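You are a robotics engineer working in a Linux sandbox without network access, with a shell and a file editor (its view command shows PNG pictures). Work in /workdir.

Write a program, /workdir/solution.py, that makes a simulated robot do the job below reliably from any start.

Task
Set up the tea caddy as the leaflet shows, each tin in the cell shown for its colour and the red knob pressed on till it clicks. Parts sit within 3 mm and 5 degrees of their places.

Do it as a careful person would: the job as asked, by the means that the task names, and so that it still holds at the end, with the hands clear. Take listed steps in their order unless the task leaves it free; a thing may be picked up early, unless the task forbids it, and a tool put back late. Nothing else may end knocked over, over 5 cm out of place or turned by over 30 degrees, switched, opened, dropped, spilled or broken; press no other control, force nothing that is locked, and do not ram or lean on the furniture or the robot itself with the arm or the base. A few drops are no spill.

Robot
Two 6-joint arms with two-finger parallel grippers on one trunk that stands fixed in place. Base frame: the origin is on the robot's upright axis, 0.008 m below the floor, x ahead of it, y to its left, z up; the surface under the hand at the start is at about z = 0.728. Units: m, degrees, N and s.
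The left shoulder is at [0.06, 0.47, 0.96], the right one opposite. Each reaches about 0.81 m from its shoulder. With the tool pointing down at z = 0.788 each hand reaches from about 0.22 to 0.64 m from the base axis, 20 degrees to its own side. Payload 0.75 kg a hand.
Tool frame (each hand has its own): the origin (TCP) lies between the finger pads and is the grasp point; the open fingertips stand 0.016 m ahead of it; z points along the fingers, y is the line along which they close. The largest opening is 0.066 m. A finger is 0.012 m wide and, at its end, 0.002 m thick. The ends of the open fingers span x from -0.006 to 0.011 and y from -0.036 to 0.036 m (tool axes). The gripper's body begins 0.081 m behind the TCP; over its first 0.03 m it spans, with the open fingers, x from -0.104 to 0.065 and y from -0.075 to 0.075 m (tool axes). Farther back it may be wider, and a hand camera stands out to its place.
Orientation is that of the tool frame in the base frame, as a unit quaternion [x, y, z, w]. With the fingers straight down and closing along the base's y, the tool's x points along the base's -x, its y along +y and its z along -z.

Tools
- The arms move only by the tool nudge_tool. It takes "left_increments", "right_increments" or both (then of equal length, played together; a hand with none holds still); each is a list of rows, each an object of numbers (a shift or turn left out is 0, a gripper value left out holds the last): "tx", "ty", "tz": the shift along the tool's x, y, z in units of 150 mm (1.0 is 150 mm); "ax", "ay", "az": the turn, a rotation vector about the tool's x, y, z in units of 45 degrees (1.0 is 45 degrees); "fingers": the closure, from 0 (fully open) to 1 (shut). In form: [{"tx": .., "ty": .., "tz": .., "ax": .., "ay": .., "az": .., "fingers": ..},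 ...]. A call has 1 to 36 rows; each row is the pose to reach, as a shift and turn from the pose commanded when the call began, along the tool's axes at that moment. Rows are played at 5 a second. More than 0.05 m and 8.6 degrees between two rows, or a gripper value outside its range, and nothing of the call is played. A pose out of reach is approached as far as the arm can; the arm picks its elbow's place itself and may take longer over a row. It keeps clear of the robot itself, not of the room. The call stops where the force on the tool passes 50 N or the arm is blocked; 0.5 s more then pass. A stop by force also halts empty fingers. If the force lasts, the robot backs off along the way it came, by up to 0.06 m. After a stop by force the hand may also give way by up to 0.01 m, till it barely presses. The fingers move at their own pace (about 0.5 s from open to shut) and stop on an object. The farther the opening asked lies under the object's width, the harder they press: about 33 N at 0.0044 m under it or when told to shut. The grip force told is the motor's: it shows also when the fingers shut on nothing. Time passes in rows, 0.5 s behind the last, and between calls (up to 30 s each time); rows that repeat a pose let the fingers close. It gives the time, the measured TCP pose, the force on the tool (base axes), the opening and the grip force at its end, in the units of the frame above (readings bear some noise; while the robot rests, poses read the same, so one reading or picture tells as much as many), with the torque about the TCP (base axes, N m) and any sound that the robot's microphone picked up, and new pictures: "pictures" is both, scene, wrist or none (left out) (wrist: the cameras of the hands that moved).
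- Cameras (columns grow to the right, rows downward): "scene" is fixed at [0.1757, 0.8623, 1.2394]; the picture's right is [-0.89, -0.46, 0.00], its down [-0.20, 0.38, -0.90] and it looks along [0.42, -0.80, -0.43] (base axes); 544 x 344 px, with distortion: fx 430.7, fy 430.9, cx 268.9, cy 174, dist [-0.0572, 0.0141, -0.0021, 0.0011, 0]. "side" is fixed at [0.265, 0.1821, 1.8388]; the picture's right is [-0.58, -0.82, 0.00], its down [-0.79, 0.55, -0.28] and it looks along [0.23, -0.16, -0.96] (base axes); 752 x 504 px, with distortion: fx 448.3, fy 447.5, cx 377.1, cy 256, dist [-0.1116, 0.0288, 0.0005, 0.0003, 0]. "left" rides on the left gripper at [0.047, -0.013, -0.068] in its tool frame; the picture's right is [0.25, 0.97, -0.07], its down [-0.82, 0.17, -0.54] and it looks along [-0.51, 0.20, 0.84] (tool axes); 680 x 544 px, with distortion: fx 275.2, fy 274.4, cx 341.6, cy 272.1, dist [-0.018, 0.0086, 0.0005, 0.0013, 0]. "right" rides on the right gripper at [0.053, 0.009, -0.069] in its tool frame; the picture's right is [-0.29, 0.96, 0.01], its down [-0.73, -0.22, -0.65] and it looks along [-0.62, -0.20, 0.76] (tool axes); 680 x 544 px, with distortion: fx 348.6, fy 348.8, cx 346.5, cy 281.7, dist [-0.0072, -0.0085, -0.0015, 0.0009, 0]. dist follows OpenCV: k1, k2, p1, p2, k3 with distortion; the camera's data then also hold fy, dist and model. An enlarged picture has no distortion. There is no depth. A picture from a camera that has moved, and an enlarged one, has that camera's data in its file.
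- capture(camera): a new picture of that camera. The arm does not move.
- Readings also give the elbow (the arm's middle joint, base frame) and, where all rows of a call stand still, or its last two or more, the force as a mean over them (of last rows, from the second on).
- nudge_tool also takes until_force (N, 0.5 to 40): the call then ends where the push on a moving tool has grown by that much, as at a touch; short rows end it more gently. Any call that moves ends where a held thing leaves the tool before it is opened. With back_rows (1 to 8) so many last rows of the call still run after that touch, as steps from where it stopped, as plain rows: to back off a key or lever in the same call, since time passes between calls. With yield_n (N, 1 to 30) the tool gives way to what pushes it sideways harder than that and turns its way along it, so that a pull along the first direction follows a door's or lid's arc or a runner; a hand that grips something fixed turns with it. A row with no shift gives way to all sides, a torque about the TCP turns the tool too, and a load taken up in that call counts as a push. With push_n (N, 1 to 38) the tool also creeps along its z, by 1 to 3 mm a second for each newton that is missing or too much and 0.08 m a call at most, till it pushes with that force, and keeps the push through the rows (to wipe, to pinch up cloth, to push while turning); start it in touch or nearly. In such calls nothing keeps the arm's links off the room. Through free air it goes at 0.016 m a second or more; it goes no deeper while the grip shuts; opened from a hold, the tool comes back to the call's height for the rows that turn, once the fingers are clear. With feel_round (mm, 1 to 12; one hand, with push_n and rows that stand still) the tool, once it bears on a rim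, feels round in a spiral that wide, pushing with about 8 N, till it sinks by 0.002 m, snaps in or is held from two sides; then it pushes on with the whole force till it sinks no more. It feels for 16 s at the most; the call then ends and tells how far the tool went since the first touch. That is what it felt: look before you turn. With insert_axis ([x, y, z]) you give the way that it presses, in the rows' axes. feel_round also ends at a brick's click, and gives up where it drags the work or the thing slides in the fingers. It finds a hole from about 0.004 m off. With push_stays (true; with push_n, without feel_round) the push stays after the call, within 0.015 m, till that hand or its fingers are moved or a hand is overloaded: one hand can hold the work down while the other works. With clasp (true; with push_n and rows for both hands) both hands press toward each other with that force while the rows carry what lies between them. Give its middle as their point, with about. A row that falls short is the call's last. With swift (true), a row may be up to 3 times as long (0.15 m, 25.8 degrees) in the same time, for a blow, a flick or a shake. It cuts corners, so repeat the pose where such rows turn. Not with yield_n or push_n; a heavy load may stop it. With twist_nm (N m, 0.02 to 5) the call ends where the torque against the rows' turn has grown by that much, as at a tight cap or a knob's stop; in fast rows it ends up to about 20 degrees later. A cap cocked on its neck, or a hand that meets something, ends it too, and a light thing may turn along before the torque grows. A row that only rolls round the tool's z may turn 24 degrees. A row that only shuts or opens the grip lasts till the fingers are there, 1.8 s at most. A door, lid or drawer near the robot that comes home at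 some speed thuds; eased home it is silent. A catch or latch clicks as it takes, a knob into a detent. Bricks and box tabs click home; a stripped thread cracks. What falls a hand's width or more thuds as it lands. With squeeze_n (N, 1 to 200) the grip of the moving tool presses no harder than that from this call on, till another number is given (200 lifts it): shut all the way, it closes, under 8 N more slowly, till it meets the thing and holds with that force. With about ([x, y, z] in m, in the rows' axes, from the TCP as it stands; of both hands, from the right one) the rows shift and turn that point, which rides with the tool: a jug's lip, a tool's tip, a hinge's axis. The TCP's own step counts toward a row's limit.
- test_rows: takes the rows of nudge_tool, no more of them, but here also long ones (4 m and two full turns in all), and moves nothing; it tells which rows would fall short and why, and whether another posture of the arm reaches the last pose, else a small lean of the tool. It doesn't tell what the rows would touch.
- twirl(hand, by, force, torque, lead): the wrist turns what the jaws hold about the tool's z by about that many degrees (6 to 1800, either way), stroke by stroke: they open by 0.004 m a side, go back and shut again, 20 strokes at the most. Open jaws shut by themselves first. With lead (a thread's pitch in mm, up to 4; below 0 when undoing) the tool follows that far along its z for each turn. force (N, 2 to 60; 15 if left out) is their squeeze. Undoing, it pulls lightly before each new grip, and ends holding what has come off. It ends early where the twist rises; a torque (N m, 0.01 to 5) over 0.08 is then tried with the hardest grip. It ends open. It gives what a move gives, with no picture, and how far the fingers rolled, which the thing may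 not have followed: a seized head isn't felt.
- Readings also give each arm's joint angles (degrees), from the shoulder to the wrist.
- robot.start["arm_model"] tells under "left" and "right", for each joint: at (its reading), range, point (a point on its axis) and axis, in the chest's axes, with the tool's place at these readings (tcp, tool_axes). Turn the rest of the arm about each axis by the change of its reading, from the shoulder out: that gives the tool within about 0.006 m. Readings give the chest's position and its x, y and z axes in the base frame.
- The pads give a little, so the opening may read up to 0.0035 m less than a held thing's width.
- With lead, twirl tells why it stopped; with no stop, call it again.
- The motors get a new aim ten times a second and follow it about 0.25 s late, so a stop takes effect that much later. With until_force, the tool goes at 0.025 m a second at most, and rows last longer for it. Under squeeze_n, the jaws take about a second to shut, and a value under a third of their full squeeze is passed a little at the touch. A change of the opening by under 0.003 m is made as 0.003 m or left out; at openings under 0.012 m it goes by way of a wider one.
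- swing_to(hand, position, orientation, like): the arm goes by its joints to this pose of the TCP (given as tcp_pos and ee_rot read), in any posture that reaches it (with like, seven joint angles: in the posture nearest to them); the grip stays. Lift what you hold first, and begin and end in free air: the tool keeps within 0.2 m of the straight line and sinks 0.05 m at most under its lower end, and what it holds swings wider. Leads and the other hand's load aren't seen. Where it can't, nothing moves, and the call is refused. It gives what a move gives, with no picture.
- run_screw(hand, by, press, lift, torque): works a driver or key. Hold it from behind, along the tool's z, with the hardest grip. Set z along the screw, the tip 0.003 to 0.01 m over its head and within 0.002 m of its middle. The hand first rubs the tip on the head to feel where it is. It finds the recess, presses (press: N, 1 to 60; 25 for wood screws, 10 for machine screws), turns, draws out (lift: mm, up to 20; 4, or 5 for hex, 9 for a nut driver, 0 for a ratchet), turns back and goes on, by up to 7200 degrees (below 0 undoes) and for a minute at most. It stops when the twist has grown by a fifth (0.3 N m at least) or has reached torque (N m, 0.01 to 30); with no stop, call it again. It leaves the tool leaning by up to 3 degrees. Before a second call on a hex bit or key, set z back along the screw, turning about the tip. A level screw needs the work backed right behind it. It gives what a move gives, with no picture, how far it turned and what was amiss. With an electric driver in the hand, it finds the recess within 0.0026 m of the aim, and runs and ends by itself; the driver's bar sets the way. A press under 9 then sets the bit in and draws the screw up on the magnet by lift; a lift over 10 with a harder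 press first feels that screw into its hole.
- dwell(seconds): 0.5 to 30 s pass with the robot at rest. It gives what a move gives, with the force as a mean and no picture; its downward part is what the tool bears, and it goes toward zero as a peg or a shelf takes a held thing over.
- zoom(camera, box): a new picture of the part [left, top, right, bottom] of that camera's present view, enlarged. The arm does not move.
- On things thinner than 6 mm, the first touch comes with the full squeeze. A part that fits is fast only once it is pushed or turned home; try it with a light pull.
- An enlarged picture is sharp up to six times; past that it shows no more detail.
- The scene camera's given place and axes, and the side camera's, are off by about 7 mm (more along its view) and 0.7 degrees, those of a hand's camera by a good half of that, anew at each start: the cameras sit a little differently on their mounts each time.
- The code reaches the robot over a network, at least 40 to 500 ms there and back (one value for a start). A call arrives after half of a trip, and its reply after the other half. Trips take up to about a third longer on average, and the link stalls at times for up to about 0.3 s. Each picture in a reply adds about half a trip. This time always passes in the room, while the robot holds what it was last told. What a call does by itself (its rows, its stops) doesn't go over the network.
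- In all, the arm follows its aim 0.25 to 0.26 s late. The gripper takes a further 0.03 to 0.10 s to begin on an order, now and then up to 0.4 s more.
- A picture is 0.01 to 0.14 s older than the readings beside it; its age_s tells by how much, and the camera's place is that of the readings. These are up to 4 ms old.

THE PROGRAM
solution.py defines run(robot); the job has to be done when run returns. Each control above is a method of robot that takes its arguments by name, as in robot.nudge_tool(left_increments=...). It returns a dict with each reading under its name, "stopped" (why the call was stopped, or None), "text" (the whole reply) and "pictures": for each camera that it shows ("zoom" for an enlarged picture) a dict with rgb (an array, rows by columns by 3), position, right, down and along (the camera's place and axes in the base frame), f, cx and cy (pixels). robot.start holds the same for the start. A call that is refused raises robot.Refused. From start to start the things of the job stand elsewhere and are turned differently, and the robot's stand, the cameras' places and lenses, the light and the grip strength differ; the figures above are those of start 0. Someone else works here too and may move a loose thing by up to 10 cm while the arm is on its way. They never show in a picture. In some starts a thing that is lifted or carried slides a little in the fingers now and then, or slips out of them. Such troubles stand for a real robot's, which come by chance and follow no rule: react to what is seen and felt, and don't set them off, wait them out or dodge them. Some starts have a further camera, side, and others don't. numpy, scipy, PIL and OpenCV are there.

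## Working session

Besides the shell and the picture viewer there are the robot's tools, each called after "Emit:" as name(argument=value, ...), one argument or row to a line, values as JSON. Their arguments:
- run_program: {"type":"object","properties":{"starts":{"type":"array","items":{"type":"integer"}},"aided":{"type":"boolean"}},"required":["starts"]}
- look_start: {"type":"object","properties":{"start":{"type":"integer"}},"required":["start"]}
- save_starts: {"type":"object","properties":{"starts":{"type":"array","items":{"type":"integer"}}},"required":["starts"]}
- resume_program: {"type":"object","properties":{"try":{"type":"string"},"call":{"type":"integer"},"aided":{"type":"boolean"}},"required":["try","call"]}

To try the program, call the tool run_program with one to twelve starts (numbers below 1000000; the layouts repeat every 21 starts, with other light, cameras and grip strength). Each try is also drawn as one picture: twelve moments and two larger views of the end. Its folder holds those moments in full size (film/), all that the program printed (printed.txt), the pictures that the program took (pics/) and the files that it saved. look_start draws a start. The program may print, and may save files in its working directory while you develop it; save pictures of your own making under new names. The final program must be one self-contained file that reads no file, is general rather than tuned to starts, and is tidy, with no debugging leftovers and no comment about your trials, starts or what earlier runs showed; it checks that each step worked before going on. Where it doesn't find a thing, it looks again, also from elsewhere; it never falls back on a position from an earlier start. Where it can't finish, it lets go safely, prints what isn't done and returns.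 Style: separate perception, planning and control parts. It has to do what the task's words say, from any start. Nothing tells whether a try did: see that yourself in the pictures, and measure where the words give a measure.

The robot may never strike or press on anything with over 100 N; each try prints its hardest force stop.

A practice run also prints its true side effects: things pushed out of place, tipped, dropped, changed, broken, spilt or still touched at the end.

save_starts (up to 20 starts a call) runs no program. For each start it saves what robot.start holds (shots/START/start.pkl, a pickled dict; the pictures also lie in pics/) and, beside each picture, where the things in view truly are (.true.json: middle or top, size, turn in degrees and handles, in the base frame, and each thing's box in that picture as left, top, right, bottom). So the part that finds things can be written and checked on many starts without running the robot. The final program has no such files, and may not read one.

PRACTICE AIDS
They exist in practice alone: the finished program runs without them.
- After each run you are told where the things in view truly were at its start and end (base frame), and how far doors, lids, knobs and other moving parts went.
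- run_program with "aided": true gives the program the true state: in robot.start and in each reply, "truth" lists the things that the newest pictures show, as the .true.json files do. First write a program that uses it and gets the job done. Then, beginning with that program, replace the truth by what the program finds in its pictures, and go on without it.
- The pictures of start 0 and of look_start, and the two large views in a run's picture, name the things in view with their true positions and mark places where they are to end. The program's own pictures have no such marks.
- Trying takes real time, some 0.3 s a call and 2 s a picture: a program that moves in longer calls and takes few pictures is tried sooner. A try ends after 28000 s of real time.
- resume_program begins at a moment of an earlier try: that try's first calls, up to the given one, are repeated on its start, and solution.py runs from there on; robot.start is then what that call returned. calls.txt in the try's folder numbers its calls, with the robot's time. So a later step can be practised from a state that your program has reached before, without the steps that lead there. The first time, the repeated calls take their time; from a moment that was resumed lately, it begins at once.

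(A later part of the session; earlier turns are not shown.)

```bash
cd /workdir && cmp solution.py bak/solution_036.py && echo "solution.py = fallback" ; echo '{}' > dev/plan.json; diff -r src bak/16; cat src/e_vision.py src/g_calibration.py
```

```text
solution.py = fallback
diff -r src/h_planning.py bak/16/h_planning.py
417c417
<     cost += np.linalg.norm(grid - part.middle, axis=1) + 100 * (room < 0.045)
---
>     cost += np.linalg.norm(grid - part.p, axis=1) + 100 * (room < 0.045)
diff -r src/k_job.py bak/16/k_job.py
51,52c51
<             lift = partial(plan_slide, self.planner, body=rod, goal=shift(45 * MM * Z) @ rod.T)
<             self.pick(needed(lift([self.right]) or lift([self.left]), rod))
---
>             self.pick(needed(plan_slide(self.planner, self.arms, rod, shift(45 * MM * Z) @ rod.T), rod))


# =============================================================================
# Perception: pictures, and fitting the shapes' edges to them
# =============================================================================

GLOSS = {TIN: 0.15, CARD: 0.25, RACK: 0.4}   # what an edge of the wrong colours still counts on these shapes


def camera_pose(picture):
    u, _, v = np.linalg.svd(np.array([picture["right"], picture["down"], picture["along"]]).T)
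    return pose(u @ v, picture["position"])


def chroma(rgb):
    log = np.log(np.asarray(rgb, np.float32) + 6)
    return log[..., :2] - log[..., 1:]


class View:
    """A picture, its lens and the frame of the camera that took it."""

    def __init__(self, picture, camera, masks=()):
        self.rgb, self.camera, self.masks = np.ascontiguousarray(picture["rgb"]), camera, list(masks)
        self.focal = np.array([picture["f"], picture.get("fy", picture["f"])])
        self.middle = np.array([picture["cx"], picture["cy"]]) - 0.5
        self.dist = np.array(picture.get("dist", np.zeros(5)), float)
        self.size = np.array(self.rgb.shape[1::-1])

    def project(self, points):
        """Pixels of base-frame points; far outside the picture for points that the lens can't see."""
        q = apply(inverse(self.camera.T), points)
        x, y = np.moveaxis(q[..., :2] / np.maximum(q[..., 2:], 1e-4), -1, 0)
        k1, k2, p1, p2, k3 = self.dist
        r = x * x + y * y
        bent = r < 4
        gain = 1 + bent * r * (k1 + r * (k2 + r * k3))
        return np.stack([x * gain + bent * (2 * p1 * x * y + p2 * (r + 2 * x * x)),
                         y * gain + bent * (p1 * (r + 2 * y * y) + 2 * p2 * x * y)], -1) * self.focal + self.middle

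    def rays(self, pixels):
        flat = ((np.asarray(pixels, float) - self.middle) / self.focal).reshape(-1, 1, 2)
        flat = cv2.undistortPoints(flat, np.eye(3), self.dist)[:, 0]
        return unit(np.c_[flat, np.ones(len(flat))]) @ self.camera.T[:3, :3].T

    def holds(self, pixels, margin=3):
        return np.all((pixels > margin) & (pixels < self.size - 1 - margin), axis=-1)

    def colours(self, pixels):
        """The picture's colours at an array of pixels with two leading axes."""
        return cv2.remap(self.rgb, pixels.astype(np.float32), None, cv2.INTER_LINEAR, borderMode=cv2.BORDER_REPLICATE)


def first_hits(eye, points, bodies):
    """For rays from eye through points: share of the way to the first body met, and that body's index."""
    nearest, index = np.full(len(points), np.inf), np.full(len(points), -1)
    directions = unit(points - eye)
    for k, body in enumerate(bodies):
        to_centre = body.middle - eye
        near = np.flatnonzero(to_centre @ to_centre - np.maximum(directions @ to_centre, 0) ** 2
                              < (body.shape.radius * body.scale) ** 2)
        if len(near):
            local_eye = body.inside(eye)
            t = body.shape.hit(local_eye, body.inside(points[near]) - local_eye)
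            closer = t < nearest[near]
            nearest[near[closer]], index[near[closer]] = t[closer], k
    return nearest, index


def over_table(points):
    return (np.abs(points[..., :2] - (0.56, 0)) < (0.39, 0.72)).all(-1)


def meets_table(eye, rays):
    """Which rays end on the table top, and not somewhere in the room."""
    return over_table(eye + rays * (eye[2] - TABLE_GUESS) / np.maximum(-rays[:, 2:], 1e-6))


class Edges:
    """The edge samples of one body that one view should show, and the colour step expected at each."""

    def __init__(self, view, body, scene):
        self.view, self.body = view, body
        eye, R = view.camera.p, body.T[:3, :3]
        samples = np.vstack([body.shape.paint, body.shape.edge_samples(body.inside(eye))])
        points, out = body.outside(samples[:, 0]), samples[:, 2] @ R.T
        pixels = view.project(points)
        across = np.linalg.norm(np.cross(samples[:, 1] @ R.T, unit(points - eye)), axis=1)
        keep = np.flatnonzero(view.holds(pixels, 4) & (across > 0.3))
        travelled = np.cumsum(np.minimum(np.linalg.norm(np.diff(pixels[keep], axis=0, prepend=0), axis=1), 7)) // 7
        keep = keep[np.diff(travelled, prepend=-1) > 0]
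        scene = list(scene) + view.masks
        keep = keep[first_hits(eye, points[keep] + 0.2 * MM * out[keep], scene)[0] > 1]
        samples, points, out = samples[keep], points[keep], out[keep]
        aside = unit(np.cross(samples[:, 1] @ R.T, points - eye))
        aside *= np.where((aside * out).sum(1) < 0, -1, 1)[:, None]
        pixel = np.linalg.norm(points - eye, axis=1, keepdims=True) / view.focal[0]
        behind = first_hits(eye, points + 2.5 * pixel * aside, scene)[1]
        behind[keep < len(body.shape.paint)] = -2
        palette = [b.colour for b in scene] + ["white", "table"]
        self.step = np.array(CHROMA[body.colour]) - np.array([CHROMA[colour] for colour in palette])[behind]
        self.darker = (body.colour in DARK_COLOURS) - np.isin(palette, DARK_COLOURS).astype(int)[behind]
        self.outline = (np.linalg.norm(self.step, axis=1) > 0.1) | (self.darker != 0) | (body.shape is RACK)
        unforeseen = np.array([b.shape is TRUNK for b in scene] + [False, True])[behind] & ~meets_table(eye, points - eye)
        shaded = body.shape is KNOB and body.parent is not None
        self.leniency = np.where(unforeseen, 0.5, GLOSS.get(body.shape, 0.15 * shaded))
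        if body.shape is TIN and R[2, 2] > 0.7:   # its side mirrors the table, so only its lid counts as outline
            self.outline &= samples[:, 0, 2] > (TIN_HEIGHT - 2) * MM
        self.proof = self.outline & ~unforeseen
        self.local, self.along, self.aside = samples[:, 0], samples[:, 1], aside @ R
        self.weight = np.where(behind == -2, 4, 1)   # a tin's band tells which end is up

    def __len__(self):
        return len(self.local)

    def place(self):
        """Project the samples; `pull` is how a point's movement shifts its edge in the picture."""
        view, R = self.view, self.body.T[:3, :3]
        self.points = self.body.outside(self.local)
        self.pixels = view.project(self.points)
        slopes = np.stack([view.project(self.points + 1e-5 * d) - self.pixels for d in np.eye(3)], -1) / 1e-5
        self.tangent = unit(np.einsum("nij,nj->ni", slopes, self.along @ R.T))
        self.normal = self.tangent[:, ::-1] * (1, -1)
        self.pull = np.einsum("ni,nij->nj", self.normal, slopes)
        flip = np.where((self.pull * (self.aside @ R.T)).sum(1) < 0, -1, 1)[:, None]
        self.normal, self.pull = self.normal * flip, self.pull * flip

    def candidates(self, reach, count=5):
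        """Offsets (px along the normal) and weights of the likeliest picture edges near each sample."""
        offsets = np.arange(-reach - 3, reach + 4)
        line = self.pixels[:, None] + offsets[:, None] * self.normal[:, None]
        profile = np.mean([self.view.colours(line + a * self.tangent[:, None]) for a in (-3, -1.5, 0, 1.5, 3)],
                          axis=0, dtype=np.float32)
        change = profile[:, 4:-2] - profile[:, 2:-4]
        light = change.mean(2)
        slope = np.sqrt(light ** 2 + 2 * ((change - light[..., None]) ** 2).sum(2))
        inner, outer = (profile[:, :-6] + profile[:, 1:-5]) / 2, (profile[:, 6:] + profile[:, 5:-1]) / 2
        contrast = slope / ((inner + outer).mean(2) / 2 + 25)
        expected = self.step[:, None]
        size = np.linalg.norm(expected, axis=2)
        found = chroma(inner) - chroma(outer)
        share = np.clip((found * expected).sum(2) / (size ** 2 + 1e-6), 0.7, 1.2)
        misfit = np.linalg.norm(found - share[..., None] * expected, axis=2) / (0.16 + 0.12 * size)
        rise = self.darker[:, None] * np.log((outer.max(2) + 6) / (inner.max(2) + 6))
        likeness = np.exp(-misfit ** 2 / 2) * np.where(self.darker[:, None] == 0, 1, np.clip(rise / 0.4, 0, 1))
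        weight = contrast ** 2 / (contrast ** 2 + 0.1 ** 2) * np.maximum(likeness, self.leniency[:, None])
        before, after = np.roll(slope, 1, 1), np.roll(slope, -1, 1)
        weight *= (slope >= before) & (slope > after) & self.view.holds(line[:, 3:-3])
        weight[:, [0, -1]] = 0
        where = offsets[3:-3] + np.clip((before - after) / (2 * np.minimum(before + after - 2 * slope, -1e-6)), -1, 1)
        best = np.argsort(-weight, axis=1)[:, :count]
        return np.take_along_axis(where, best, 1), np.take_along_axis(weight, best, 1)


class Fit:
    """Moves the loose frames until the bodies' edges lie on the edges in the views.

    sights are pairs of a view and a body. loose maps a frame to how far it may be off: six spreads (shift, turn, in its own axes)
    or a matrix whose columns are independent twists.
    """

    def __init__(self, sights, scene, loose, rounds=(1.0, 0.35, 0.08)):
        self.frames = list(loose)
        self.spreads = [np.diag(s) if np.ndim(s) == 1 else s for s in loose.values()]
        self.starts = [f.local.copy() for f in self.frames]
        self.cuts = np.cumsum([0] + [s.shape[1] for s in self.spreads])
        self.state = np.zeros(self.cuts[-1])
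        self.covariance = np.eye(len(self.state))
        self.edges = []
        for width in rounds:
            self.edges = [e for e in (Edges(v, b, scene) for v, b in sights) if len(e)]
            if self.edges:
                self._settle(width)

    def _jacobian(self, edges):
        columns = []
        for frame, spread in zip(self.frames, self.spreads):
            sign = int(edges.body.rides_on(frame)) - int(edges.view.camera.rides_on(frame))
            T = frame.T
            moment = np.cross(edges.points - T[:3, 3], edges.pull)
            columns.append(sign * np.c_[edges.pull @ T[:3, :3], moment @ T[:3, :3]] @ spread)
        return np.hstack(columns)

    def _settle(self, width):
        """Softly assign picture edges to samples, ever more narrowly, and solve for the state."""
        parts = []
        for edges in self.edges:
            edges.place()
            J = self._jacobian(edges)
            blur = np.clip(width * np.linalg.norm(J, axis=1), 1.2, 30)
            parts.append((J, blur, *edges.candidates(int(2.2 * np.percentile(blur, 80)) + 2), edges.outline))
        J, blur, offsets, weights, outline = (np.concatenate(p) for p in zip(*parts))
        start = self.state.copy()
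        for narrowing in np.geomspace(1, 0.2, 10):
            sigma = np.maximum(blur * narrowing, 0.8)
            gaps = offsets - (J @ (self.state - start))[:, None]
            belief = weights * np.exp(-0.5 * (gaps / sigma[:, None]) ** 2)
            total = belief.sum(1)
            aim = (belief * offsets).sum(1) / (total + 1e-9)
            trust = total / (total + 0.15) * np.where(outline, 1, 0.6 / sigma) / (2.5 + 0.5 * sigma ** 2)
            information = J.T @ (J * trust[:, None]) + np.eye(len(start))
            self.state = np.linalg.solve(information, J.T @ (trust * (aim + J @ start)))
        self.covariance = np.linalg.inv(information)
        gaps = offsets - (J @ (self.state - start))[:, None]
        matched = ((np.abs(gaps) < 1.6) & (weights > 0.08)).any(1)
        evidence = np.log1p((weights * np.exp(-gaps ** 2 / 2)).sum(1) / 0.15)
        ends = np.cumsum([len(e) for e in self.edges])[:-1]
        for edges, found, weight in zip(self.edges, np.split(matched, ends), np.split(evidence, ends)):
            edges.matched, edges.evidence = found, weight
        self._write(self.state)

    def _write(self, state):
        for k, frame in enumerate(self.frames):
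            frame.local = self.starts[k] @ twist(self.spreads[k] @ state[self.cuts[k]:self.cuts[k + 1]])

    def undo(self):
        self._write(0 * self.state)

    def redo(self):
        self._write(self.state)

    def evidence(self):
        """How well the samples lie on edges, on average."""
        return sum(e.evidence @ e.weight for e in self.edges) / (15 + sum(e.weight.sum() for e in self.edges))

    def support(self, body=None, inner=False):
        """How many outline samples (or inner ones too) found their edge, and their share in the direction where it is least."""
        edges = [e for e in self.edges if body is None or e.body.rides_on(body)]
        pulls = unit(np.vstack([e.pull[e.proof | inner] for e in edges] + [np.zeros((0, 3))]))
        found = pulls[np.concatenate([e.matched[e.proof | inner] for e in edges] + [np.zeros(0, bool)])]
        shares = np.linalg.solve(pulls.T @ pulls + 3 * np.eye(3), found.T @ found + 2.4 * np.eye(3))
        return len(found), float(np.linalg.eigvals(shares).real.min())

    def confidence(self, body):
        """The body's support, by all of its edges where too little of its outline shows."""
        count, share = self.support(body, sum(e.proof.sum() for e in self.edges if e.body.rides_on(body)) < 16)
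        return share * (count >= 8)


def spread_about(body, T, spread):
    """The body's twists for spreads that are given about another pose."""
    A = inverse(body.T) @ T
    R = A[:3, :3]
    return np.block([[R, np.cross(A[:3, 3], R.T).T], [0 * R, R]]) * spread


def spreads(shifts, turns):
    """Spreads for a fit, from mm and degrees."""
    return np.r_[np.ones(3) * shifts * MM, np.ones(3) * turns * DEG]


class Shot:
    """A hand camera's picture, with both arms as they stood."""

    def __init__(self, picture, arm, other):
        self.picture = picture
        self.limb, self.other = (Limb(a.chain, a.q, a.width) for a in (arm, other))
        self.view = View(picture, self.limb.camera, self.limb.fingers + self.other.bodies)

    def refresh(self):
        self.limb.place()
        self.other.place()


def calibrate_mount(chain, shots):
    """Find the camera's place on the hand from the outlines of the fingers."""
    camera, sights = Frame(chain.mount), []
    for shot in shots:
        fingers = [Body(f.name, f.shape, f.colour, f.local) for f in shot.limb.fingers]
        view = View(shot.picture, camera, fingers)
        sights += [(view, finger) for finger in fingers]
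    fit = Fit(sights, [], {camera: spreads((3, 3, 6), 0.25)}, rounds=(1.3, 0.8, 0.4, 0.2, 0.1))
    if fit.support()[1] < 0.4:
        raise Trouble(f"the {chain.name} camera doesn't show its fingers clearly")
    chain.mount = camera.local


class Calibration:
    """Joint errors, the parts' scale and the caddy's pose, from the cameras' poses relative to the caddy."""

    ARM_SPREADS = np.array([0.7, 0.5, 0.6, 2.5, 2.5, 3.5, 0, 0.6, 1.2, 4, 4, 0, 0.25, 0.25, 0.25]) * DEG

    def __init__(self, chains, caddy):
        self.chains, self.mounts = chains, [chain.mount for chain in chains]
        self.caddy, self.guess = caddy, caddy.T.copy()
        self.sightings, self.state = {}, np.zeros(35)

    def add(self, shot, aside=None):
        """Locate a shot's camera by the caddy's edges. aside: how far (px) the caddy appears from a rough guess."""
        camera, limb, caddy = shot.view.camera, shot.limb, self.caddy
        spread = np.diag(spreads(6, 1.5))
        if aside is not None:
            middle = caddy.at(0, 0, RIM / 2)
            pixel = np.clip(shot.view.project(middle), 0, shot.view.size)
            camera.put(pose(turn(np.cross(*shot.view.rays([pixel + aside, pixel]))) @ camera.T[:3, :3], camera.p), limb.tool)
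            spread = spread_about(camera, pose(camera.T[:3, :3], middle), spreads((7, 7, 20), 3))
        fit = Fit([(shot.view, caddy)], [caddy], {camera: spread}, rounds=(1, 0.8, 0.6, 0.3, 0.12, 0.03))
        seen = inverse(caddy.T) @ camera.T
        seen[:3, 3] /= caddy.scale
        shot.refresh()
        count, share = fit.support()
        if count > 50 and share > 0.5:
            covariance = spread @ fit.covariance @ spread.T + np.diag(spreads(0.3, 0.06) ** 2)
            whiten = np.linalg.cholesky(np.linalg.inv(covariance)).T
            self.sightings[shot] = (limb.chain, limb.q, limb.chain.levers(limb.q), seen, whiten)

    def _adopt(self, x):
        for chain, mount, values in zip(self.chains, self.mounts, x[:30].reshape(2, 15) * self.ARM_SPREADS):
            chain.offsets, chain.sag = values[:6], values[6:12]
            chain.mount = shift(PINCH) @ pose(turn(values[12:])) @ shift(-PINCH) @ mount
        self.caddy.scale = 1 + 0.06 * x[30]
        self.caddy.put(self.guess @ twist(np.r_[0.05 * x[31:34], 0, 0, 0.2 * x[34]]))

    def _misfits(self, x):
        self._adopt(x)
        gaps = [whiten @ difference(self.caddy.T @ pose(seen[:3, :3], self.caddy.scale * seen[:3, 3]),
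                                    chain.forward(q + chain.offsets + chain.sag * levers) @ chain.mount)
                for chain, q, levers, seen, whiten in self.sightings.values()]
        return np.concatenate([x] + [gap / (1 + gap @ gap / 30) ** 0.25 for gap in gaps])

    def solve(self):
        self.state = least_squares(self._misfits, self.state, ftol=1e-3, max_nfev=20).x
        self._adopt(self.state)


def calibrate_arms(chains, shots, world):
    """Find the caddy, and by it the errors of both arms."""
    for shot in shots:
        shot.refresh()
    asides = find_caddy(Search([shot.view for shot in shots], world), world.caddy)
    calibration = Calibration(chains, world.caddy)
    for rough in (True, False, False):
        for shot, aside in zip(shots, asides):
            calibration.add(shot, aside if rough else None)
        calibration.solve()
        for shot in shots:
            shot.refresh()
    if any(sum(shot.limb.chain is chain for shot in calibration.sightings) < 3 for chain in chains):
        raise Trouble("the caddy isn't seen clearly")
    world.caddy.lost = False
    world.measure()
```

```bash
cd /workdir && cat src/f_finding.py
```

```text
# For each colour, the ranges of log(red / green), log(green / blue) and log(brightness / the table's).
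LIT = (-1.2, 9)
TONES = {
    "oak": ((0.26, 0.44), (0.38, 0.8), LIT), "birch": ((0.1, 0.19), (0.19, 0.34), LIT),
    "blue": ((-0.2, 0.15), (-1.6, -0.6), LIT), "red": ((0.78, 1.5), (-0.25, 0.6), LIT),
    "orange": ((0.56, 0.8), (0.4, 1.4), LIT), "yellow": ((0.05, 0.28), (0.85, 2.0), LIT),
    "green": ((-0.9, -0.4), (0.42, 0.95), LIT), "teal": ((-1.4, -0.6), (-0.12, 0.1), LIT),
    "purple": ((0.33, 0.75), (-1.2, -0.55), LIT), "white": ((0.01, 0.02), (0.02, 0.03), (0.2, 9)),
    "black": ((-0.01, 0), (-0.06, -0.02), (-9, -0.35)), "grey": ((0, 0), (0, 0), (-9, -0.45)),
}
CLEARLY, FAIRLY, FAINTLY = 0.8, 0.6, 0.35   # how well a thing's edges fit the pictures
LYING = pose(turn(Y * np.pi / 2))


def resemblance(tones, colour):
    """How much each tone looks like the colour, from 0 to 1."""
    softness = 0.07 + 0.05 * norm(CHROMA[colour])
    misfit = (tones - np.clip(tones, *np.float32(TONES[colour]).T)) / np.float32([softness, softness, 0.1])
    return np.exp(-(misfit ** 2).sum(-1) / 2)


def pixel_grid(view, step):
    return np.stack(np.meshgrid(*(np.arange(n // step) * step + (step - 1) / 2 for n in view.size)), -1)


def tones_of(view, world):
    """The picture's chroma and brightness, balanced on the table top."""
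    rgb = cv2.GaussianBlur(view.rgb, (3, 3), 0)
    tones = np.dstack([chroma(rgb), np.log(rgb.max(2) + np.float32(6))])
    pixels, eye = pixel_grid(view, 12).reshape(-1, 2), view.camera.p
    rays = view.rays(pixels)
    spots = eye + rays * (eye[2] - world.table) / np.maximum(-rays[:, 2:], 1e-3)
    bare = (np.abs(spots[:, :2] - (0.48, 0)) < (0.25, 0.55)).all(1) & (first_hits(eye, spots, world.known + view.masks)[1] < 0)
    columns, rows = pixels[bare if bare.sum() > 30 else ...].astype(int).T
    return tones - np.median(tones[rows, columns], axis=0) + np.float32([*CHROMA["table"], 0])


def probes_of(body, stance, count=48):
    """Points in the body's upper part, and points close beside it, in its own frame."""
    shape = body.shape
    placed = apply(stance, shape.vertices)
    lo, hi = placed.min(0) - (0.016, 0.016, 0), placed.max(0) + (0.016, 0.016, 0)
    lo[2] = hi[2] - (4 * MM if shape is TIN and stance[2, 2] > 0.5 else 0.7 * (hi[2] - lo[2]))
    points = np.random.default_rng(0).uniform(lo, hi, (3000, 3))
    beside = (hull_planes(placed[:, :2]) @ np.c_[points[:, :2], np.ones(len(points))].T).max(0)
    points = apply(inverse(stance), points)
    return [body.scale * points[chosen][:count] for chosen in (shape.distance(points) < 0, np.abs(beside - 0.01) < 0.005)]


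class Search:
    """Finds things on the table: the views vote by colour for poses, and the edges decide among the best."""

    STEP = 6 * MM

    def __init__(self, views, world, middle=(0.52, 0), reach=(0.34, 0.66)):
        self.views, self.world = views, world
        self.tones = [cv2.resize(tones_of(view, world), None, fx=1 / 4, fy=1 / 4, interpolation=cv2.INTER_AREA) for view in views]
        self.rays = [view.rays(pixel_grid(view, 4).reshape(-1, 2)) for view in views]
        self.depths = [np.where(self._paper(*seen), 0, np.inf) for seen in zip(views, self.tones, self.rays)]
        self.behind = [np.full(len(rays), "", "U8") for rays in self.rays]
        spans = [np.arange(m - r - 0.12, m + r + 0.12, self.STEP) for m, r in zip(middle, reach)]
        self.grid = np.stack(np.meshgrid(*spans, indexing="ij"), -1)
        self.allowed = (np.abs(self.grid - middle[:2]) < reach).all(-1) & over_table(self.grid)
        self.levels = {}
        self.cover([world.trunk], masks=True)

    def _paper(self, view, tones, rays):
        """The white areas that are too large for a tin, with what is printed on them."""
        white = (resemblance(tones, "white") > 0.3).astype(np.uint8)
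        labels = cv2.connectedComponents(white)[1]
        depth = (view.camera.p[2] - self.world.table) / np.maximum(-rays[:, 2], 0.2)
        large = np.bincount(labels.ravel(), (4 * depth / view.focal[0]) ** 2) > 0.02
        return cv2.morphologyEx(white * large[labels], cv2.MORPH_CLOSE, np.ones((13, 13))).ravel() > 0

    def cover(self, bodies, masks=False):
        """Note for each pixel how far away these bodies are, and their colour."""
        for view, rays, depth, behind in zip(self.views, self.rays, self.depths, self.behind):
            shown = [*bodies, *view.masks * masks]
            distance, index = first_hits(view.camera.p, view.camera.p + rays, shown)
            nearer = distance < depth
            depth[nearer], behind[nearer] = distance[nearer], np.array([b.colour for b in shown])[index[nearer]]

    def likeness(self, colour):
        """For each view, how much each pixel speaks for the colour, and up to what depth it can tell."""
        for tones, depth, behind in zip(self.tones, self.depths, self.behind):
            tones, depth = tones.reshape(-1, 3), depth.copy()
            likeness = resemblance(tones, colour)
            for known in set(behind) - {""}:
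                there = behind == known
                likeness[there] *= likeness[there] > resemblance(tones[there], known)
                if norm(np.subtract(CHROMA[known], CHROMA[colour])) < 0.1:
                    depth[there] = 0
            yield likeness, depth

    def sights(self, points):
        """For each view, the pixels of these points and how far away they are."""
        return [(np.where(view.holds(p), (p + 0.5) // 4 @ (1, view.size[0] // 4), 0).astype(np.int16),
                 np.where(view.holds(p), np.linalg.norm(points - view.camera.p, axis=-1), np.inf).astype(np.float16))
                for view in self.views for p in [view.project(points)]]

    @staticmethod
    def votes(likeness, sights):
        """For each point, how many views show it in the colour, and how many show it at all."""
        seen = [(alike[cells], far < depth[cells]) for (alike, depth), (cells, far) in zip(likeness, sights)]
        return sum(alike * free for alike, free in seen), sum(free for _, free in seen)

    def share(self, likeness, level):
        """The share of the views in which each grid point at this level has the colour."""
        if level not in self.levels:
            height = np.full(self.allowed.shape, self.world.table + (level + 0.5) * self.STEP)
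            self.levels[level] = self.sights(np.dstack([self.grid, height]))
        alike, shown = self.votes(likeness, self.levels[level])
        return alike / (1 + shown)

    def scores(self, body, stances):
        """How well the body's colour fits at each grid point; a stance is its pose over the table's origin."""
        share = cache(partial(self.share, list(self.likeness(body.colour))))
        scores = np.zeros((len(stances), *self.allowed.shape), np.float32)
        for probes, weight in zip(probes_of(body, stances[0]), (1, -0.8)):
            for stance, score in zip(stances, scores):
                for x, y, z in apply(stance, probes) / self.STEP:
                    score += weight / len(probes) * np.roll(share(max(int(z), 0)), (-round(x), -round(y)), (0, 1))
        return scores

    def peaks(self, scores, stances, count=6):
        """The poses with the highest scores, some way apart."""
        scores = np.where(self.allowed, scores, -1)
        for _ in range(count):
            k, *cell = np.unravel_index(np.argmax(scores), scores.shape)
            spot = self.grid[tuple(cell)]
            yield shift((*spot, self.world.table)) @ stances[k]
            scores[:, np.linalg.norm(self.grid - spot, axis=-1) < 30 * MM] = -1
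            if scores.max() < 0.08:
                return

    def gains(self, colour, point):
        """For each view, what each pixel is worth to the silhouette of a thing near this point."""
        return [np.float32((likeness - 0.4) * ((depth > norm(point - view.camera.p)) | (depth > 0.1) & (likeness > 0.4)))
                .reshape(view.size[::-1] // 4) for view, (likeness, depth) in zip(self.views, self.likeness(colour))]

    def overlaps(self, bodies, gains, reach=0):
        """For each view, how well the silhouettes cover their colour when shifted, and the best shift (px)."""
        solids = [body.outside(solid) for body in bodies for solid in body.shape.solids]
        points, ends = np.vstack(solids), np.cumsum(list(map(len, solids)))[:-1]
        for view, gain in zip(self.views, gains):
            silhouette = np.zeros(np.add(gain.shape, 2 * reach), np.float32)
            pixels = np.clip((view.project(points) + 0.5) / 4 + reach, -999, 999).astype(np.int32)
            for part in np.split(pixels, ends):
                cv2.fillConvexPoly(silhouette, cv2.convexHull(part), 1)
            scores = cv2.matchTemplate(silhouette, gain, cv2.TM_CCORR) if reach else (silhouette * gain).sum(keepdims=True)
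            _, score, _, corner = cv2.minMaxLoc(scores)
            yield score, 4.0 * (reach - np.array(corner))

    def coverage(self, body, markers, point):
        """A function that tells for a pose of the body how well the markers' silhouettes cover their colours."""
        gains = {marker.colour: self.gains(marker.colour, point) for marker in markers}

        def score(T):
            body.put(T)
            return sum(score for colour in gains
                       for score, _ in self.overlaps([b for b in markers if b.colour == colour], gains[colour]))

        return score

    @staticmethod
    def polish(body, T, score, freedoms=(0, 1, 5), steps=(12, 12, 6, 3)):
        """Shift and turn the body, on the table unless it has more freedoms, to where the score is best."""
        for step, freedom in itertools.product(steps, freedoms):
            move = np.eye(6)[freedom] * step * MM * (1 if freedom < 3 else 0.6 / body.shape.radius)
            middle = pose(turn(Z * yaw_of(T @ pose(turn(Z * np.pi / 2)))), apply(T, body.shape.centre * body.scale))
            T = max([middle @ twist(sign * move) @ inverse(middle) @ T for sign in (0, -1, 1)], key=score)
        return T

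    def merit(self, body, T, spread):
        """Fit the body, with what it carries, from this pose on; 0 unless its edges are there."""
        group = self.world.group(body)
        body.put(T)
        fit = Fit(list(itertools.product(self.views, group)), [b for b in self.world.things if not b.lost or b in group],
                  {body: spread_about(body, shift(body.middle), spread)}, (1, 0.6, 0.3, 0.1))
        count, share = fit.support()
        return fit.evidence() * (count > 15 and share > 0.35)

    def accept(self, body):
        sunk = max(self.world.table - body.bottom, 0)
        body.put(shift(sunk * Z) @ body.T, self.world.carrier_of(body))
        for b in self.world.group(body):
            b.lost = False
        self.cover(self.world.group(body))

    def tumbled(self, body):
        """Poses for a thing that has come to rest on others: the caddy tilted, or a part in any way."""
        likeness = list(self.likeness(body.colour))
        cloud = np.array([np.maximum(self.share(likeness, level) - 0.4, 0) * self.allowed for level in range(26)])
        cloud = gaussian_filter(cloud, 0.35 * body.shape.radius / self.STEP, mode="constant")
        level, *cell = np.unravel_index(np.argmax(cloud), cloud.shape)
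        point = np.r_[self.grid[tuple(cell)], self.world.table + (level + 0.5) * self.STEP]
        score = self.coverage(body, [body], point)
        turns = Rotation.random(400, 0)
        if body.shape is CADDY:
            turns = Rotation.from_rotvec(0.2 * turns.as_rotvec()) * Rotation.from_rotvec(-Z * np.pi / 2)
        poses = [pose(R, point) @ shift(-body.shape.centre * body.scale) for R in turns.as_matrix()]
        for count, steps in ((16, (24, 12)), (6, (24, 12, 12, 6)), (3, (12, 6, 6, 3, 3))):
            poses = [self.polish(body, T, score, range(6), steps) for T in sorted(poses, key=score)[-count:]]
        return [T for T in poses if score(T) > 0]

    def guesses(self, body):
        """Batches of poses with their spreads, and by how much these have to win: on the table, then in a seat or anywhere."""
        def on_table(stances, spread):
            scores = self.scores(body, stances) * self.allowed
            for T in self.peaks(scores, stances) if scores.max() > 0.08 else ():
                if body.shape not in (TIN, KNOB):
                    T = self.polish(body, T, self.coverage(body, [body], apply(T, body.shape.centre)))
                yield T, spread

        seats = [(T, spreads((3, 3, 1), 0.5)) for T in self.world.vacancies(body)]
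        for batch in itertools.zip_longest(*itertools.starmap(on_table, stances_of(body))):
            yield 1.02, filter(None, batch)
        if body.shape is not RACK:
            yield 1.1, seats + [(T, spreads(4, 5)) for T in self.tumbled(body)]

    def locate(self, body, least):
        """Take the best of the guesses; one that is clearly right and on the table ends the search."""
        def weigh(T, spread):
            merit = self.merit(body, T, spread) * plausibility(self.views, self.world, body, body.T)
            alike, shown = self.votes(likeness, self.sights(body.outside(body.shape.core)))
            return merit * min(4 * alike.sum() / (1 + shown.sum()), 1)

        before, best, most, likeness = body.T, None, 0, list(self.likeness(body.colour))
        for margin, batch in self.guesses(body):
            least = max(least, margin * most)
            for guess, spread in batch:
                for T in [guess] if body.shape in (CADDY, RACK) else [guess, body.flipped(guess)]:
                    merit = weigh(T, spread)
                    if merit > max(1.02 * most, least):
                        best, most = body.T, merit
            if most > (CLEARLY if body.shape in (TIN, KNOB) else 1.5 * CLEARLY) and not self.world.carrier_of(body.copy_at(best)):
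                break
        if most and body.shape is CARD:
            best = max((best, body.flipped(best)), key=lambda T: self.heading(body.copy_at(T)) + 2 * (T is best))
        body.put(best if most else before)
        if most:
            self.accept(body)

    def heading(self, card):
        """Above 0 where the views show lettering across the card's top, and below 0 where they show it blank."""
        rows = np.array([[(x, 0, z * CARD_HEIGHT) for x in range(-36, 37, 4)] for z in (0.74, 0.79, 0.84, 0.89)])
        points, total = card.outside(rows * MM), 0
        for view in self.views:
            pixels = view.project(points)
            free = first_hits(view.camera.p, np.vstack(points), self.world.known + view.masks)[0] > 1
            shown = view.holds(pixels) & free.reshape(len(rows), -1)
            steps = np.abs(np.diff(np.log(view.colours(pixels).min(2) + 20.0)))
            facing = abs(unit(card.middle - view.camera.p) @ card.T[:3, 1])
            total += (facing > 0.3) * facing * (np.minimum(steps, 0.4) - 0.1)[shown[:, 1:] & shown[:, :-1]].sum()
        return total


def bore_sign(views, knob, scene):
    """Up to 1 where the views show the knob's dark bore in its place, down to -1 where they show that face blank."""
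    points = knob.outside([[turn(Z * k * np.pi / 4) @ (radius, 0, -0.3) * MM for k in range(8)] for radius in (2, 10)])
    total, weight = 0, 0.2
    for view in views:
        facing, pixels = unit(knob.p - view.camera.p) @ knob.T[:3, 2], view.project(points)
        if facing > 0.25 and view.holds(pixels).all() and first_hits(view.camera.p, np.vstack(points), scene + view.masks)[0].min() > 1:
            bore, face = np.log(view.colours(pixels)[..., 0] + 10.0)
            total += facing * np.clip((np.percentile(face, 25) - np.median(bore)) / 0.2 - 1, -1, 1)
            weight += facing
    return total / weight


def plausibility(views, world, body, T):
    """Things seldom stand on their heads, and they neither float nor reach into the table or into one another."""
    ghost = body.copy_at(T)
    skin, core = ghost.outside(body.shape.skin), ghost.outside(body.shape.core)
    others = [other for other in world.known if other is not body]
    gaps = {other: min(other.distance(skin).min(), ghost.distance(other.outside(other.shape.skin)).min()) for other in others}
    gaps[world.rest] = max(gaps.get(world.rest, 1) - 20 * MM, 0)   # its place is known only roughly
    gap = min(skin[:, 2].min() - world.table, 0 if len(world.missing) > 1 else 1, *gaps.values())
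    overlap = sum(np.mean(other.distance(core) < 0) for other in others if other is not world.rest)
    way_up = (0.85 if T[2, 2] < -0.9 else 1) + (0.35 * bore_sign(views, ghost, others) if body.shape is KNOB else 0)
    return np.interp(abs(gap) / MM, (5, 14), (1, 0.5)) * np.interp(overlap, (0.15, 0.5), (1, 0)) * way_up


def stances_of(body):
    """Groups of poses in which the body can rest over the table's origin, each with the spreads of such a pose."""
    def turned(T, rise=0.0, step=5, middle=0.0, span=180):
        T = shift((rise * MM * Z - apply(T, body.shape.centre) * (1, 1, 0)) * body.scale) @ T
        return [pose(turn(Z * (middle + yaw * DEG))) @ T for yaw in range(-span, span, step)]

    level, round_, askew = spreads((5, 5, 1), (0.1, 0.1, 3)), spreads((5, 5, 1), (0.1, 0.1, 0)), spreads(6, 4)
    if body.shape in (TIN, KNOB):
        radius = TIN_RADIUS if body.shape is TIN else KNOB_RADIUS
        return [([pose()], round_), (turned(LYING, radius, 15), spreads((5, 5, 1), (0.5, 0.5, 8)))]
    if body.shape is ROD:
        return [(turned(LYING, rise, 4), askew) for rise in (ROD_AXIS - 3, 11)]
    if body.shape in (SHORT, LONG, CARD):
        return [(turned(pose(turn(X * np.pi / 2)), PLATE / 2), level), (turned(pose(), span=90), askew)]
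    return [(turned(pose(), middle=yaw_of(body.T), span=90), level)]


def find_caddy(search, caddy):
    """A rough pose of the caddy, and how far each picture shows it from there, since the arms aren't calibrated yet."""
    def overlaps(T):
        caddy.put(T)
        return list(zip(*search.overlaps([caddy], gains, 12)))

    stances = stances_of(caddy)[0][0]
    voted = next(search.peaks(search.scores(caddy, stances), stances))
    gains = search.gains(caddy.colour, voted[:3, 3])
    best = max([voted @ pose(turn(Z * yaw * DEG)) for yaw in range(-40, 41, 4)], key=lambda T: sum(overlaps(T)[0]))
    return overlaps(best)[1]


def find_rack(search, rack, plates):
    """Find the rack by its plates, and which slots hold the long divider and the card while all are there."""
    (stances, spread), before, slots = stances_of(rack)[0], rack.T, search.world.slots
    orders = [[plate.local for plate in plates]]
    if len(plates) == len(slots):
        orders = [[slots[k] for k in order] for order in itertools.permutations(range(5)) if order[0] < order[1] < order[2]]
    kinds = {plate.shape: plate for plate in plates}
    maps = {shape: search.scores(plate, [T @ slots[2] for T in stances]) for shape, plate in kinds.items()}

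    def scores(order):
        return np.array([sum(np.roll(maps[plate.shape][k], -np.round((T @ slot)[:2, 3] / search.STEP).astype(int), (0, 1))
                             for plate, slot in zip(plates, order)) for k, T in enumerate(stances)])

    def merit(order):
        for plate, slot in zip(plates, order):
            plate.local = slot
        voted = next(search.peaks(scores(order), stances))
        return search.merit(rack, search.polish(rack, voted, search.coverage(rack, plates, voted[:3, 3])), spread)

    if merit(max(sorted(orders, key=lambda order: scores(order).max())[-2:], key=merit)):
        group = [rack, *plates]
        Fit(list(itertools.product(search.views, group)), search.world.known + group,
            {rack: 0.5 * spread, **dict.fromkeys(plates, spreads((10, 0.3, 0.3), 0.2))}, (1, 0.6, 0.3, 0.1))
        search.accept(rack)
    else:
        rack.put(before)


def find_lost(search, world, least):
    """Search for all things whose places aren't known, the clear ones first."""
    search.cover(world.known)
    for level in (CLEARLY, least) if len(world.missing) > 1 else (least,):
        for body in world.missing:
            if body is world.rack and len(world.group(body)) > 1:
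                find_rack(search, body, world.group(body)[1:])
            elif body.parent is None and body is not world.rest:
                search.locate(body, level)
    if world.rest.lost and not world.rod.lost:
        middle, axis = world.rod.at(0, 0, ROD_LENGTH / 2), world.rod.T[:3, 2]
        under = pose(turn(Z * np.arctan2(axis[1], axis[0])), (*middle[:2], world.table))
        search.merit(world.rest, under, spreads((8, 8, 0.5), (0.1, 0.1, 5)))
        search.accept(world.rest)


def round_spots(mask):
    """The middle of each round spot in the mask, and the matrix that maps the unit circle to its outline."""
    count, labels, stats, _ = cv2.connectedComponentsWithStats(mask.astype(np.uint8), connectivity=4)
    for k in range(1, count):
        left, top, width, height, area = stats[k]
        if 30 < area < 8000:
            pixels = np.argwhere(labels[top:top + height, left:left + width] == k)[:, ::-1] + (left, top)
            outline = 2 * np.linalg.cholesky(np.cov(pixels.T) + np.eye(2) / 12)
            if area > 0.9 * np.pi * np.linalg.det(outline):
                yield pixels.mean(0), outline


def leaflet_lids(view, world):
    """The colours in the leaflet's view from above, back row first and from left to right, and how clear they are."""
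    tones = tones_of(view, world)
    wood = np.maximum(resemblance(tones, "oak"), 0.25)
    spots = [spot for colour in ("red", "yellow", "green", "teal", "purple", "black")
             for spot in round_spots(resemblance(tones, colour) > wood)]
    middles = np.array([middle for middle, _ in spots])
    cells = np.array([(column, row, 1) for row in range(2) for column in range(4)])
    patch = np.array([(a, b, 0) for a in (-0.15, 0, 0.15) for b in (-0.15, 0, 0.15)])
    best, most = None, 0.3
    for (first, outline), second in itertools.product(spots, middles):
        across, ray = np.linalg.solve(outline, second - first), view.rays([first])[0]
        right = unit(view.project(view.camera.p + ray + 0.01 * np.cross(ray, Z)) - first)
        if not (2.1 < norm(across) < 3.6 and unit(second - first) @ right > 0.3):
            continue
        axes = np.array([second - first, outline @ (-across[1], across[0])])
        for cell in cells:
            lattice = np.vstack([axes, first - cell[:2] @ axes])
            gaps = np.linalg.norm(((cells @ lattice)[:, None] - middles) @ np.linalg.inv(axes), axis=2)
            near = gaps.min(1) < 0.35
            if near.sum() < 4 or np.linalg.matrix_rank(cells[near]) < 3:
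                continue
            lattice = np.linalg.lstsq(cells[near], middles[gaps.argmin(1)[near]], rcond=None)[0]
            lids = np.median(cv2.remap(tones, np.float32((cells[:, None] + patch) @ lattice), None, cv2.INTER_LINEAR), axis=1)
            lids[:, 2] -= np.median(lids[:, 2]) - 0.1
            likeness = np.array([resemblance(lids, colour) for colour in TIN_COLOURS]).T
            rows, columns = linear_sum_assignment(-likeness)
            if likeness[rows, columns].min() > most:
                best, most = tuple(TIN_COLOURS[k] for k in columns), likeness[rows, columns].min()
    return best, most - 0.3


def read_leaflet(views, world):
    """The order of the tins that the views show most clearly; None if none shows it."""
    votes = Counter()
    for view in views:
        order, clearness = leaflet_lids(view, world)
        votes[order] += clearness
    return max(votes, key=votes.get)
```

```bash
cd /workdir && ls src && head -30 src/a_geometry.py && for f in src/*.py; do echo "== $f"; head -8 $f; done; cat build.py; awk 'length>125 {print FILENAME": "FNR": "length}' src/*.py
```

```text
a_geometry.py
b_shapes.py
c_parts.py
d_kinematics.py
d_world.py
e_vision.py
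f_finding.py
g_calibration.py
g_tracking.py
h_planning.py
i_control.py
j_skills.py
k_job.py
import contextlib
import itertools
import os
from collections import Counter
from functools import cache, partial

os.environ.setdefault("OPENBLAS_NUM_THREADS", "1")

import cv2
import numpy as np
from scipy.ndimage import gaussian_filter
from scipy.optimize import least_squares, linear_sum_assignment
from scipy.spatial import ConvexHull
from scipy.spatial.transform import Rotation

cv2.setNumThreads(1)

MM = 0.001
DEG = np.pi / 180
TABLE_GUESS = 0.725   # only where the search begins; the height is measured
X, Y, Z = np.eye(3)


class Trouble(Exception):
    """A step could not be done or could not be confirmed."""


# =============================================================================
# Geometry
# =============================================================================
== src/a_geometry.py
import contextlib
import itertools
import os
from collections import Counter
from functools import cache, partial

os.environ.setdefault("OPENBLAS_NUM_THREADS", "1")

== src/b_shapes.py


# =============================================================================
# Shapes of the parts (mm, at nominal size; the common scale is measured)
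# =============================================================================

# Colours as log(R/G), log(G/B).
CHROMA = {
== src/c_parts.py


# The caddy's x runs to the robot's right and its y to the back. Plates stand on their x axis.
LENGTH, WIDTH, RIM, FLOOR, POST, POST_TOP, HOLE = 137.9, 72.8, 55.0, 7.8, 10.0, 156.8, 135.1
PITCH, POCKET, POCKET_FLOOR = 65.0, 76.0, 30.0
PLATE, DIVIDER_HEIGHT, CARD_HEIGHT, SLOT_PITCH, SLOT_FLOOR = 5.0, 44.0, 115.0, 40.0, 8.0
TIN_RADIUS, TIN_HEIGHT = 23.8, 85.0
ROD_LENGTH, ROD_RADIUS, ROD_HEAD, ROD_STUB, ROD_AXIS = 329.0, 8.0, 20.0, 12.0, 25.0
== src/d_kinematics.py


# =============================================================================
# The arms as the program knows them
# =============================================================================

UPPER_ARM, FOREARM, HAND, CRANK = 0.30585, 0.3, 0.1997, 0.196
REACH = 0.596
== src/d_world.py


class World:
    """What is known of the things on the table. They count as lost until they have been found."""

    def __init__(self):
        self.things, self.table, self.scale = [], TABLE_GUESS, 1.0
        self.trunk = Body("trunk", TRUNK, "grey", pose())
== src/e_vision.py


# =============================================================================
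# Perception: pictures, and fitting the shapes' edges to them
# =============================================================================

GLOSS = {TIN: 0.15, CARD: 0.25, RACK: 0.4}   # what an edge of the wrong colours still counts on these shapes

== src/f_finding.py


# For each colour, the ranges of log(red / green), log(green / blue) and log(brightness / the table's).
LIT = (-1.2, 9)
TONES = {
    "oak": ((0.26, 0.44), (0.38, 0.8), LIT), "birch": ((0.1, 0.19), (0.19, 0.34), LIT),
    "blue": ((-0.2, 0.15), (-1.6, -0.6), LIT), "red": ((0.78, 1.5), (-0.25, 0.6), LIT),
    "orange": ((0.56, 0.8), (0.4, 1.4), LIT), "yellow": ((0.05, 0.28), (0.85, 2.0), LIT),
== src/g_calibration.py


def spreads(shifts, turns):
    """Spreads for a fit, from mm and degrees."""
    return np.r_[np.ones(3) * shifts * MM, np.ones(3) * turns * DEG]


class Shot:
== src/g_tracking.py


class Unseen(Trouble):
    """A thing isn't where it was thought to be."""

    def __init__(self, body):
        super().__init__(f"the {body.name} isn't where it was expected")
        self.body = body
== src/h_planning.py


# =============================================================================
# Planning: grips, viewpoints and routes that keep clear of everything
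# =============================================================================

class Obstacles:
    def __init__(self, bodies, floor):
== src/i_control.py


# =============================================================================
# Control: moving soft joints that have friction
# =============================================================================

FRICTION = np.array([0.24, 0.6, 0.36, 0.12, 0.04, 0.25]) * DEG   # how far a joint trails its aim
DROOP = np.array([0, 2.3, 1.7, 0, 0, 0]) * DEG                   # per metre of the weight's lever
== src/j_skills.py


# =============================================================================
# Skills: looking, taking and leaving, each checked as it goes
# =============================================================================

# How far things may be off from where they are thought to be.
STANDING = spreads((3, 3, 1), (0.3, 0.3, 1))
== src/k_job.py


# =============================================================================
# The job
# =============================================================================

ATTEMPTS = 10
FAULTS = (Trouble, ValueError, LookupError, cv2.error)   # a degenerate picture or fit counts as trouble too
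import glob,sys
s=''.join(open(f).read() for f in sorted(glob.glob('/workdir/src/*.py')))
open('/workdir/dev/sol.py','w').write(s); compile(s,'sol','exec')
if sys.argv[1:]==['final']: open('/workdir/solution.py','w').write(s)
else: open('/workdir/solution.py','w').write("import sys; sys.path.insert(0,'/workdir/dev')\nfrom live import run\n")
print(len(s.splitlines()),'lines')
src/c_parts.py: 42: 130
src/e_vision.py: 158: 130
src/e_vision.py: 227: 128
src/f_finding.py: 35: 127
src/f_finding.py: 59: 130
src/f_finding.py: 209: 127
src/f_finding.py: 238: 130
src/f_finding.py: 266: 136
src/f_finding.py: 278: 126
src/f_finding.py: 395: 126
src/g_tracking.py: 38: 126
src/g_tracking.py: 63: 129
src/g_tracking.py: 81: 127
src/h_planning.py: 246: 131
src/h_planning.py: 316: 132
src/h_planning.py: 326: 127
src/h_planning.py: 388: 126
src/h_planning.py: 399: 128
src/h_planning.py: 414: 126
src/h_planning.py: 431: 136
src/h_planning.py: 502: 126
src/k_job.py: 60: 127
src/k_job.py: 78: 127
src/k_job.py: 407: 126
```

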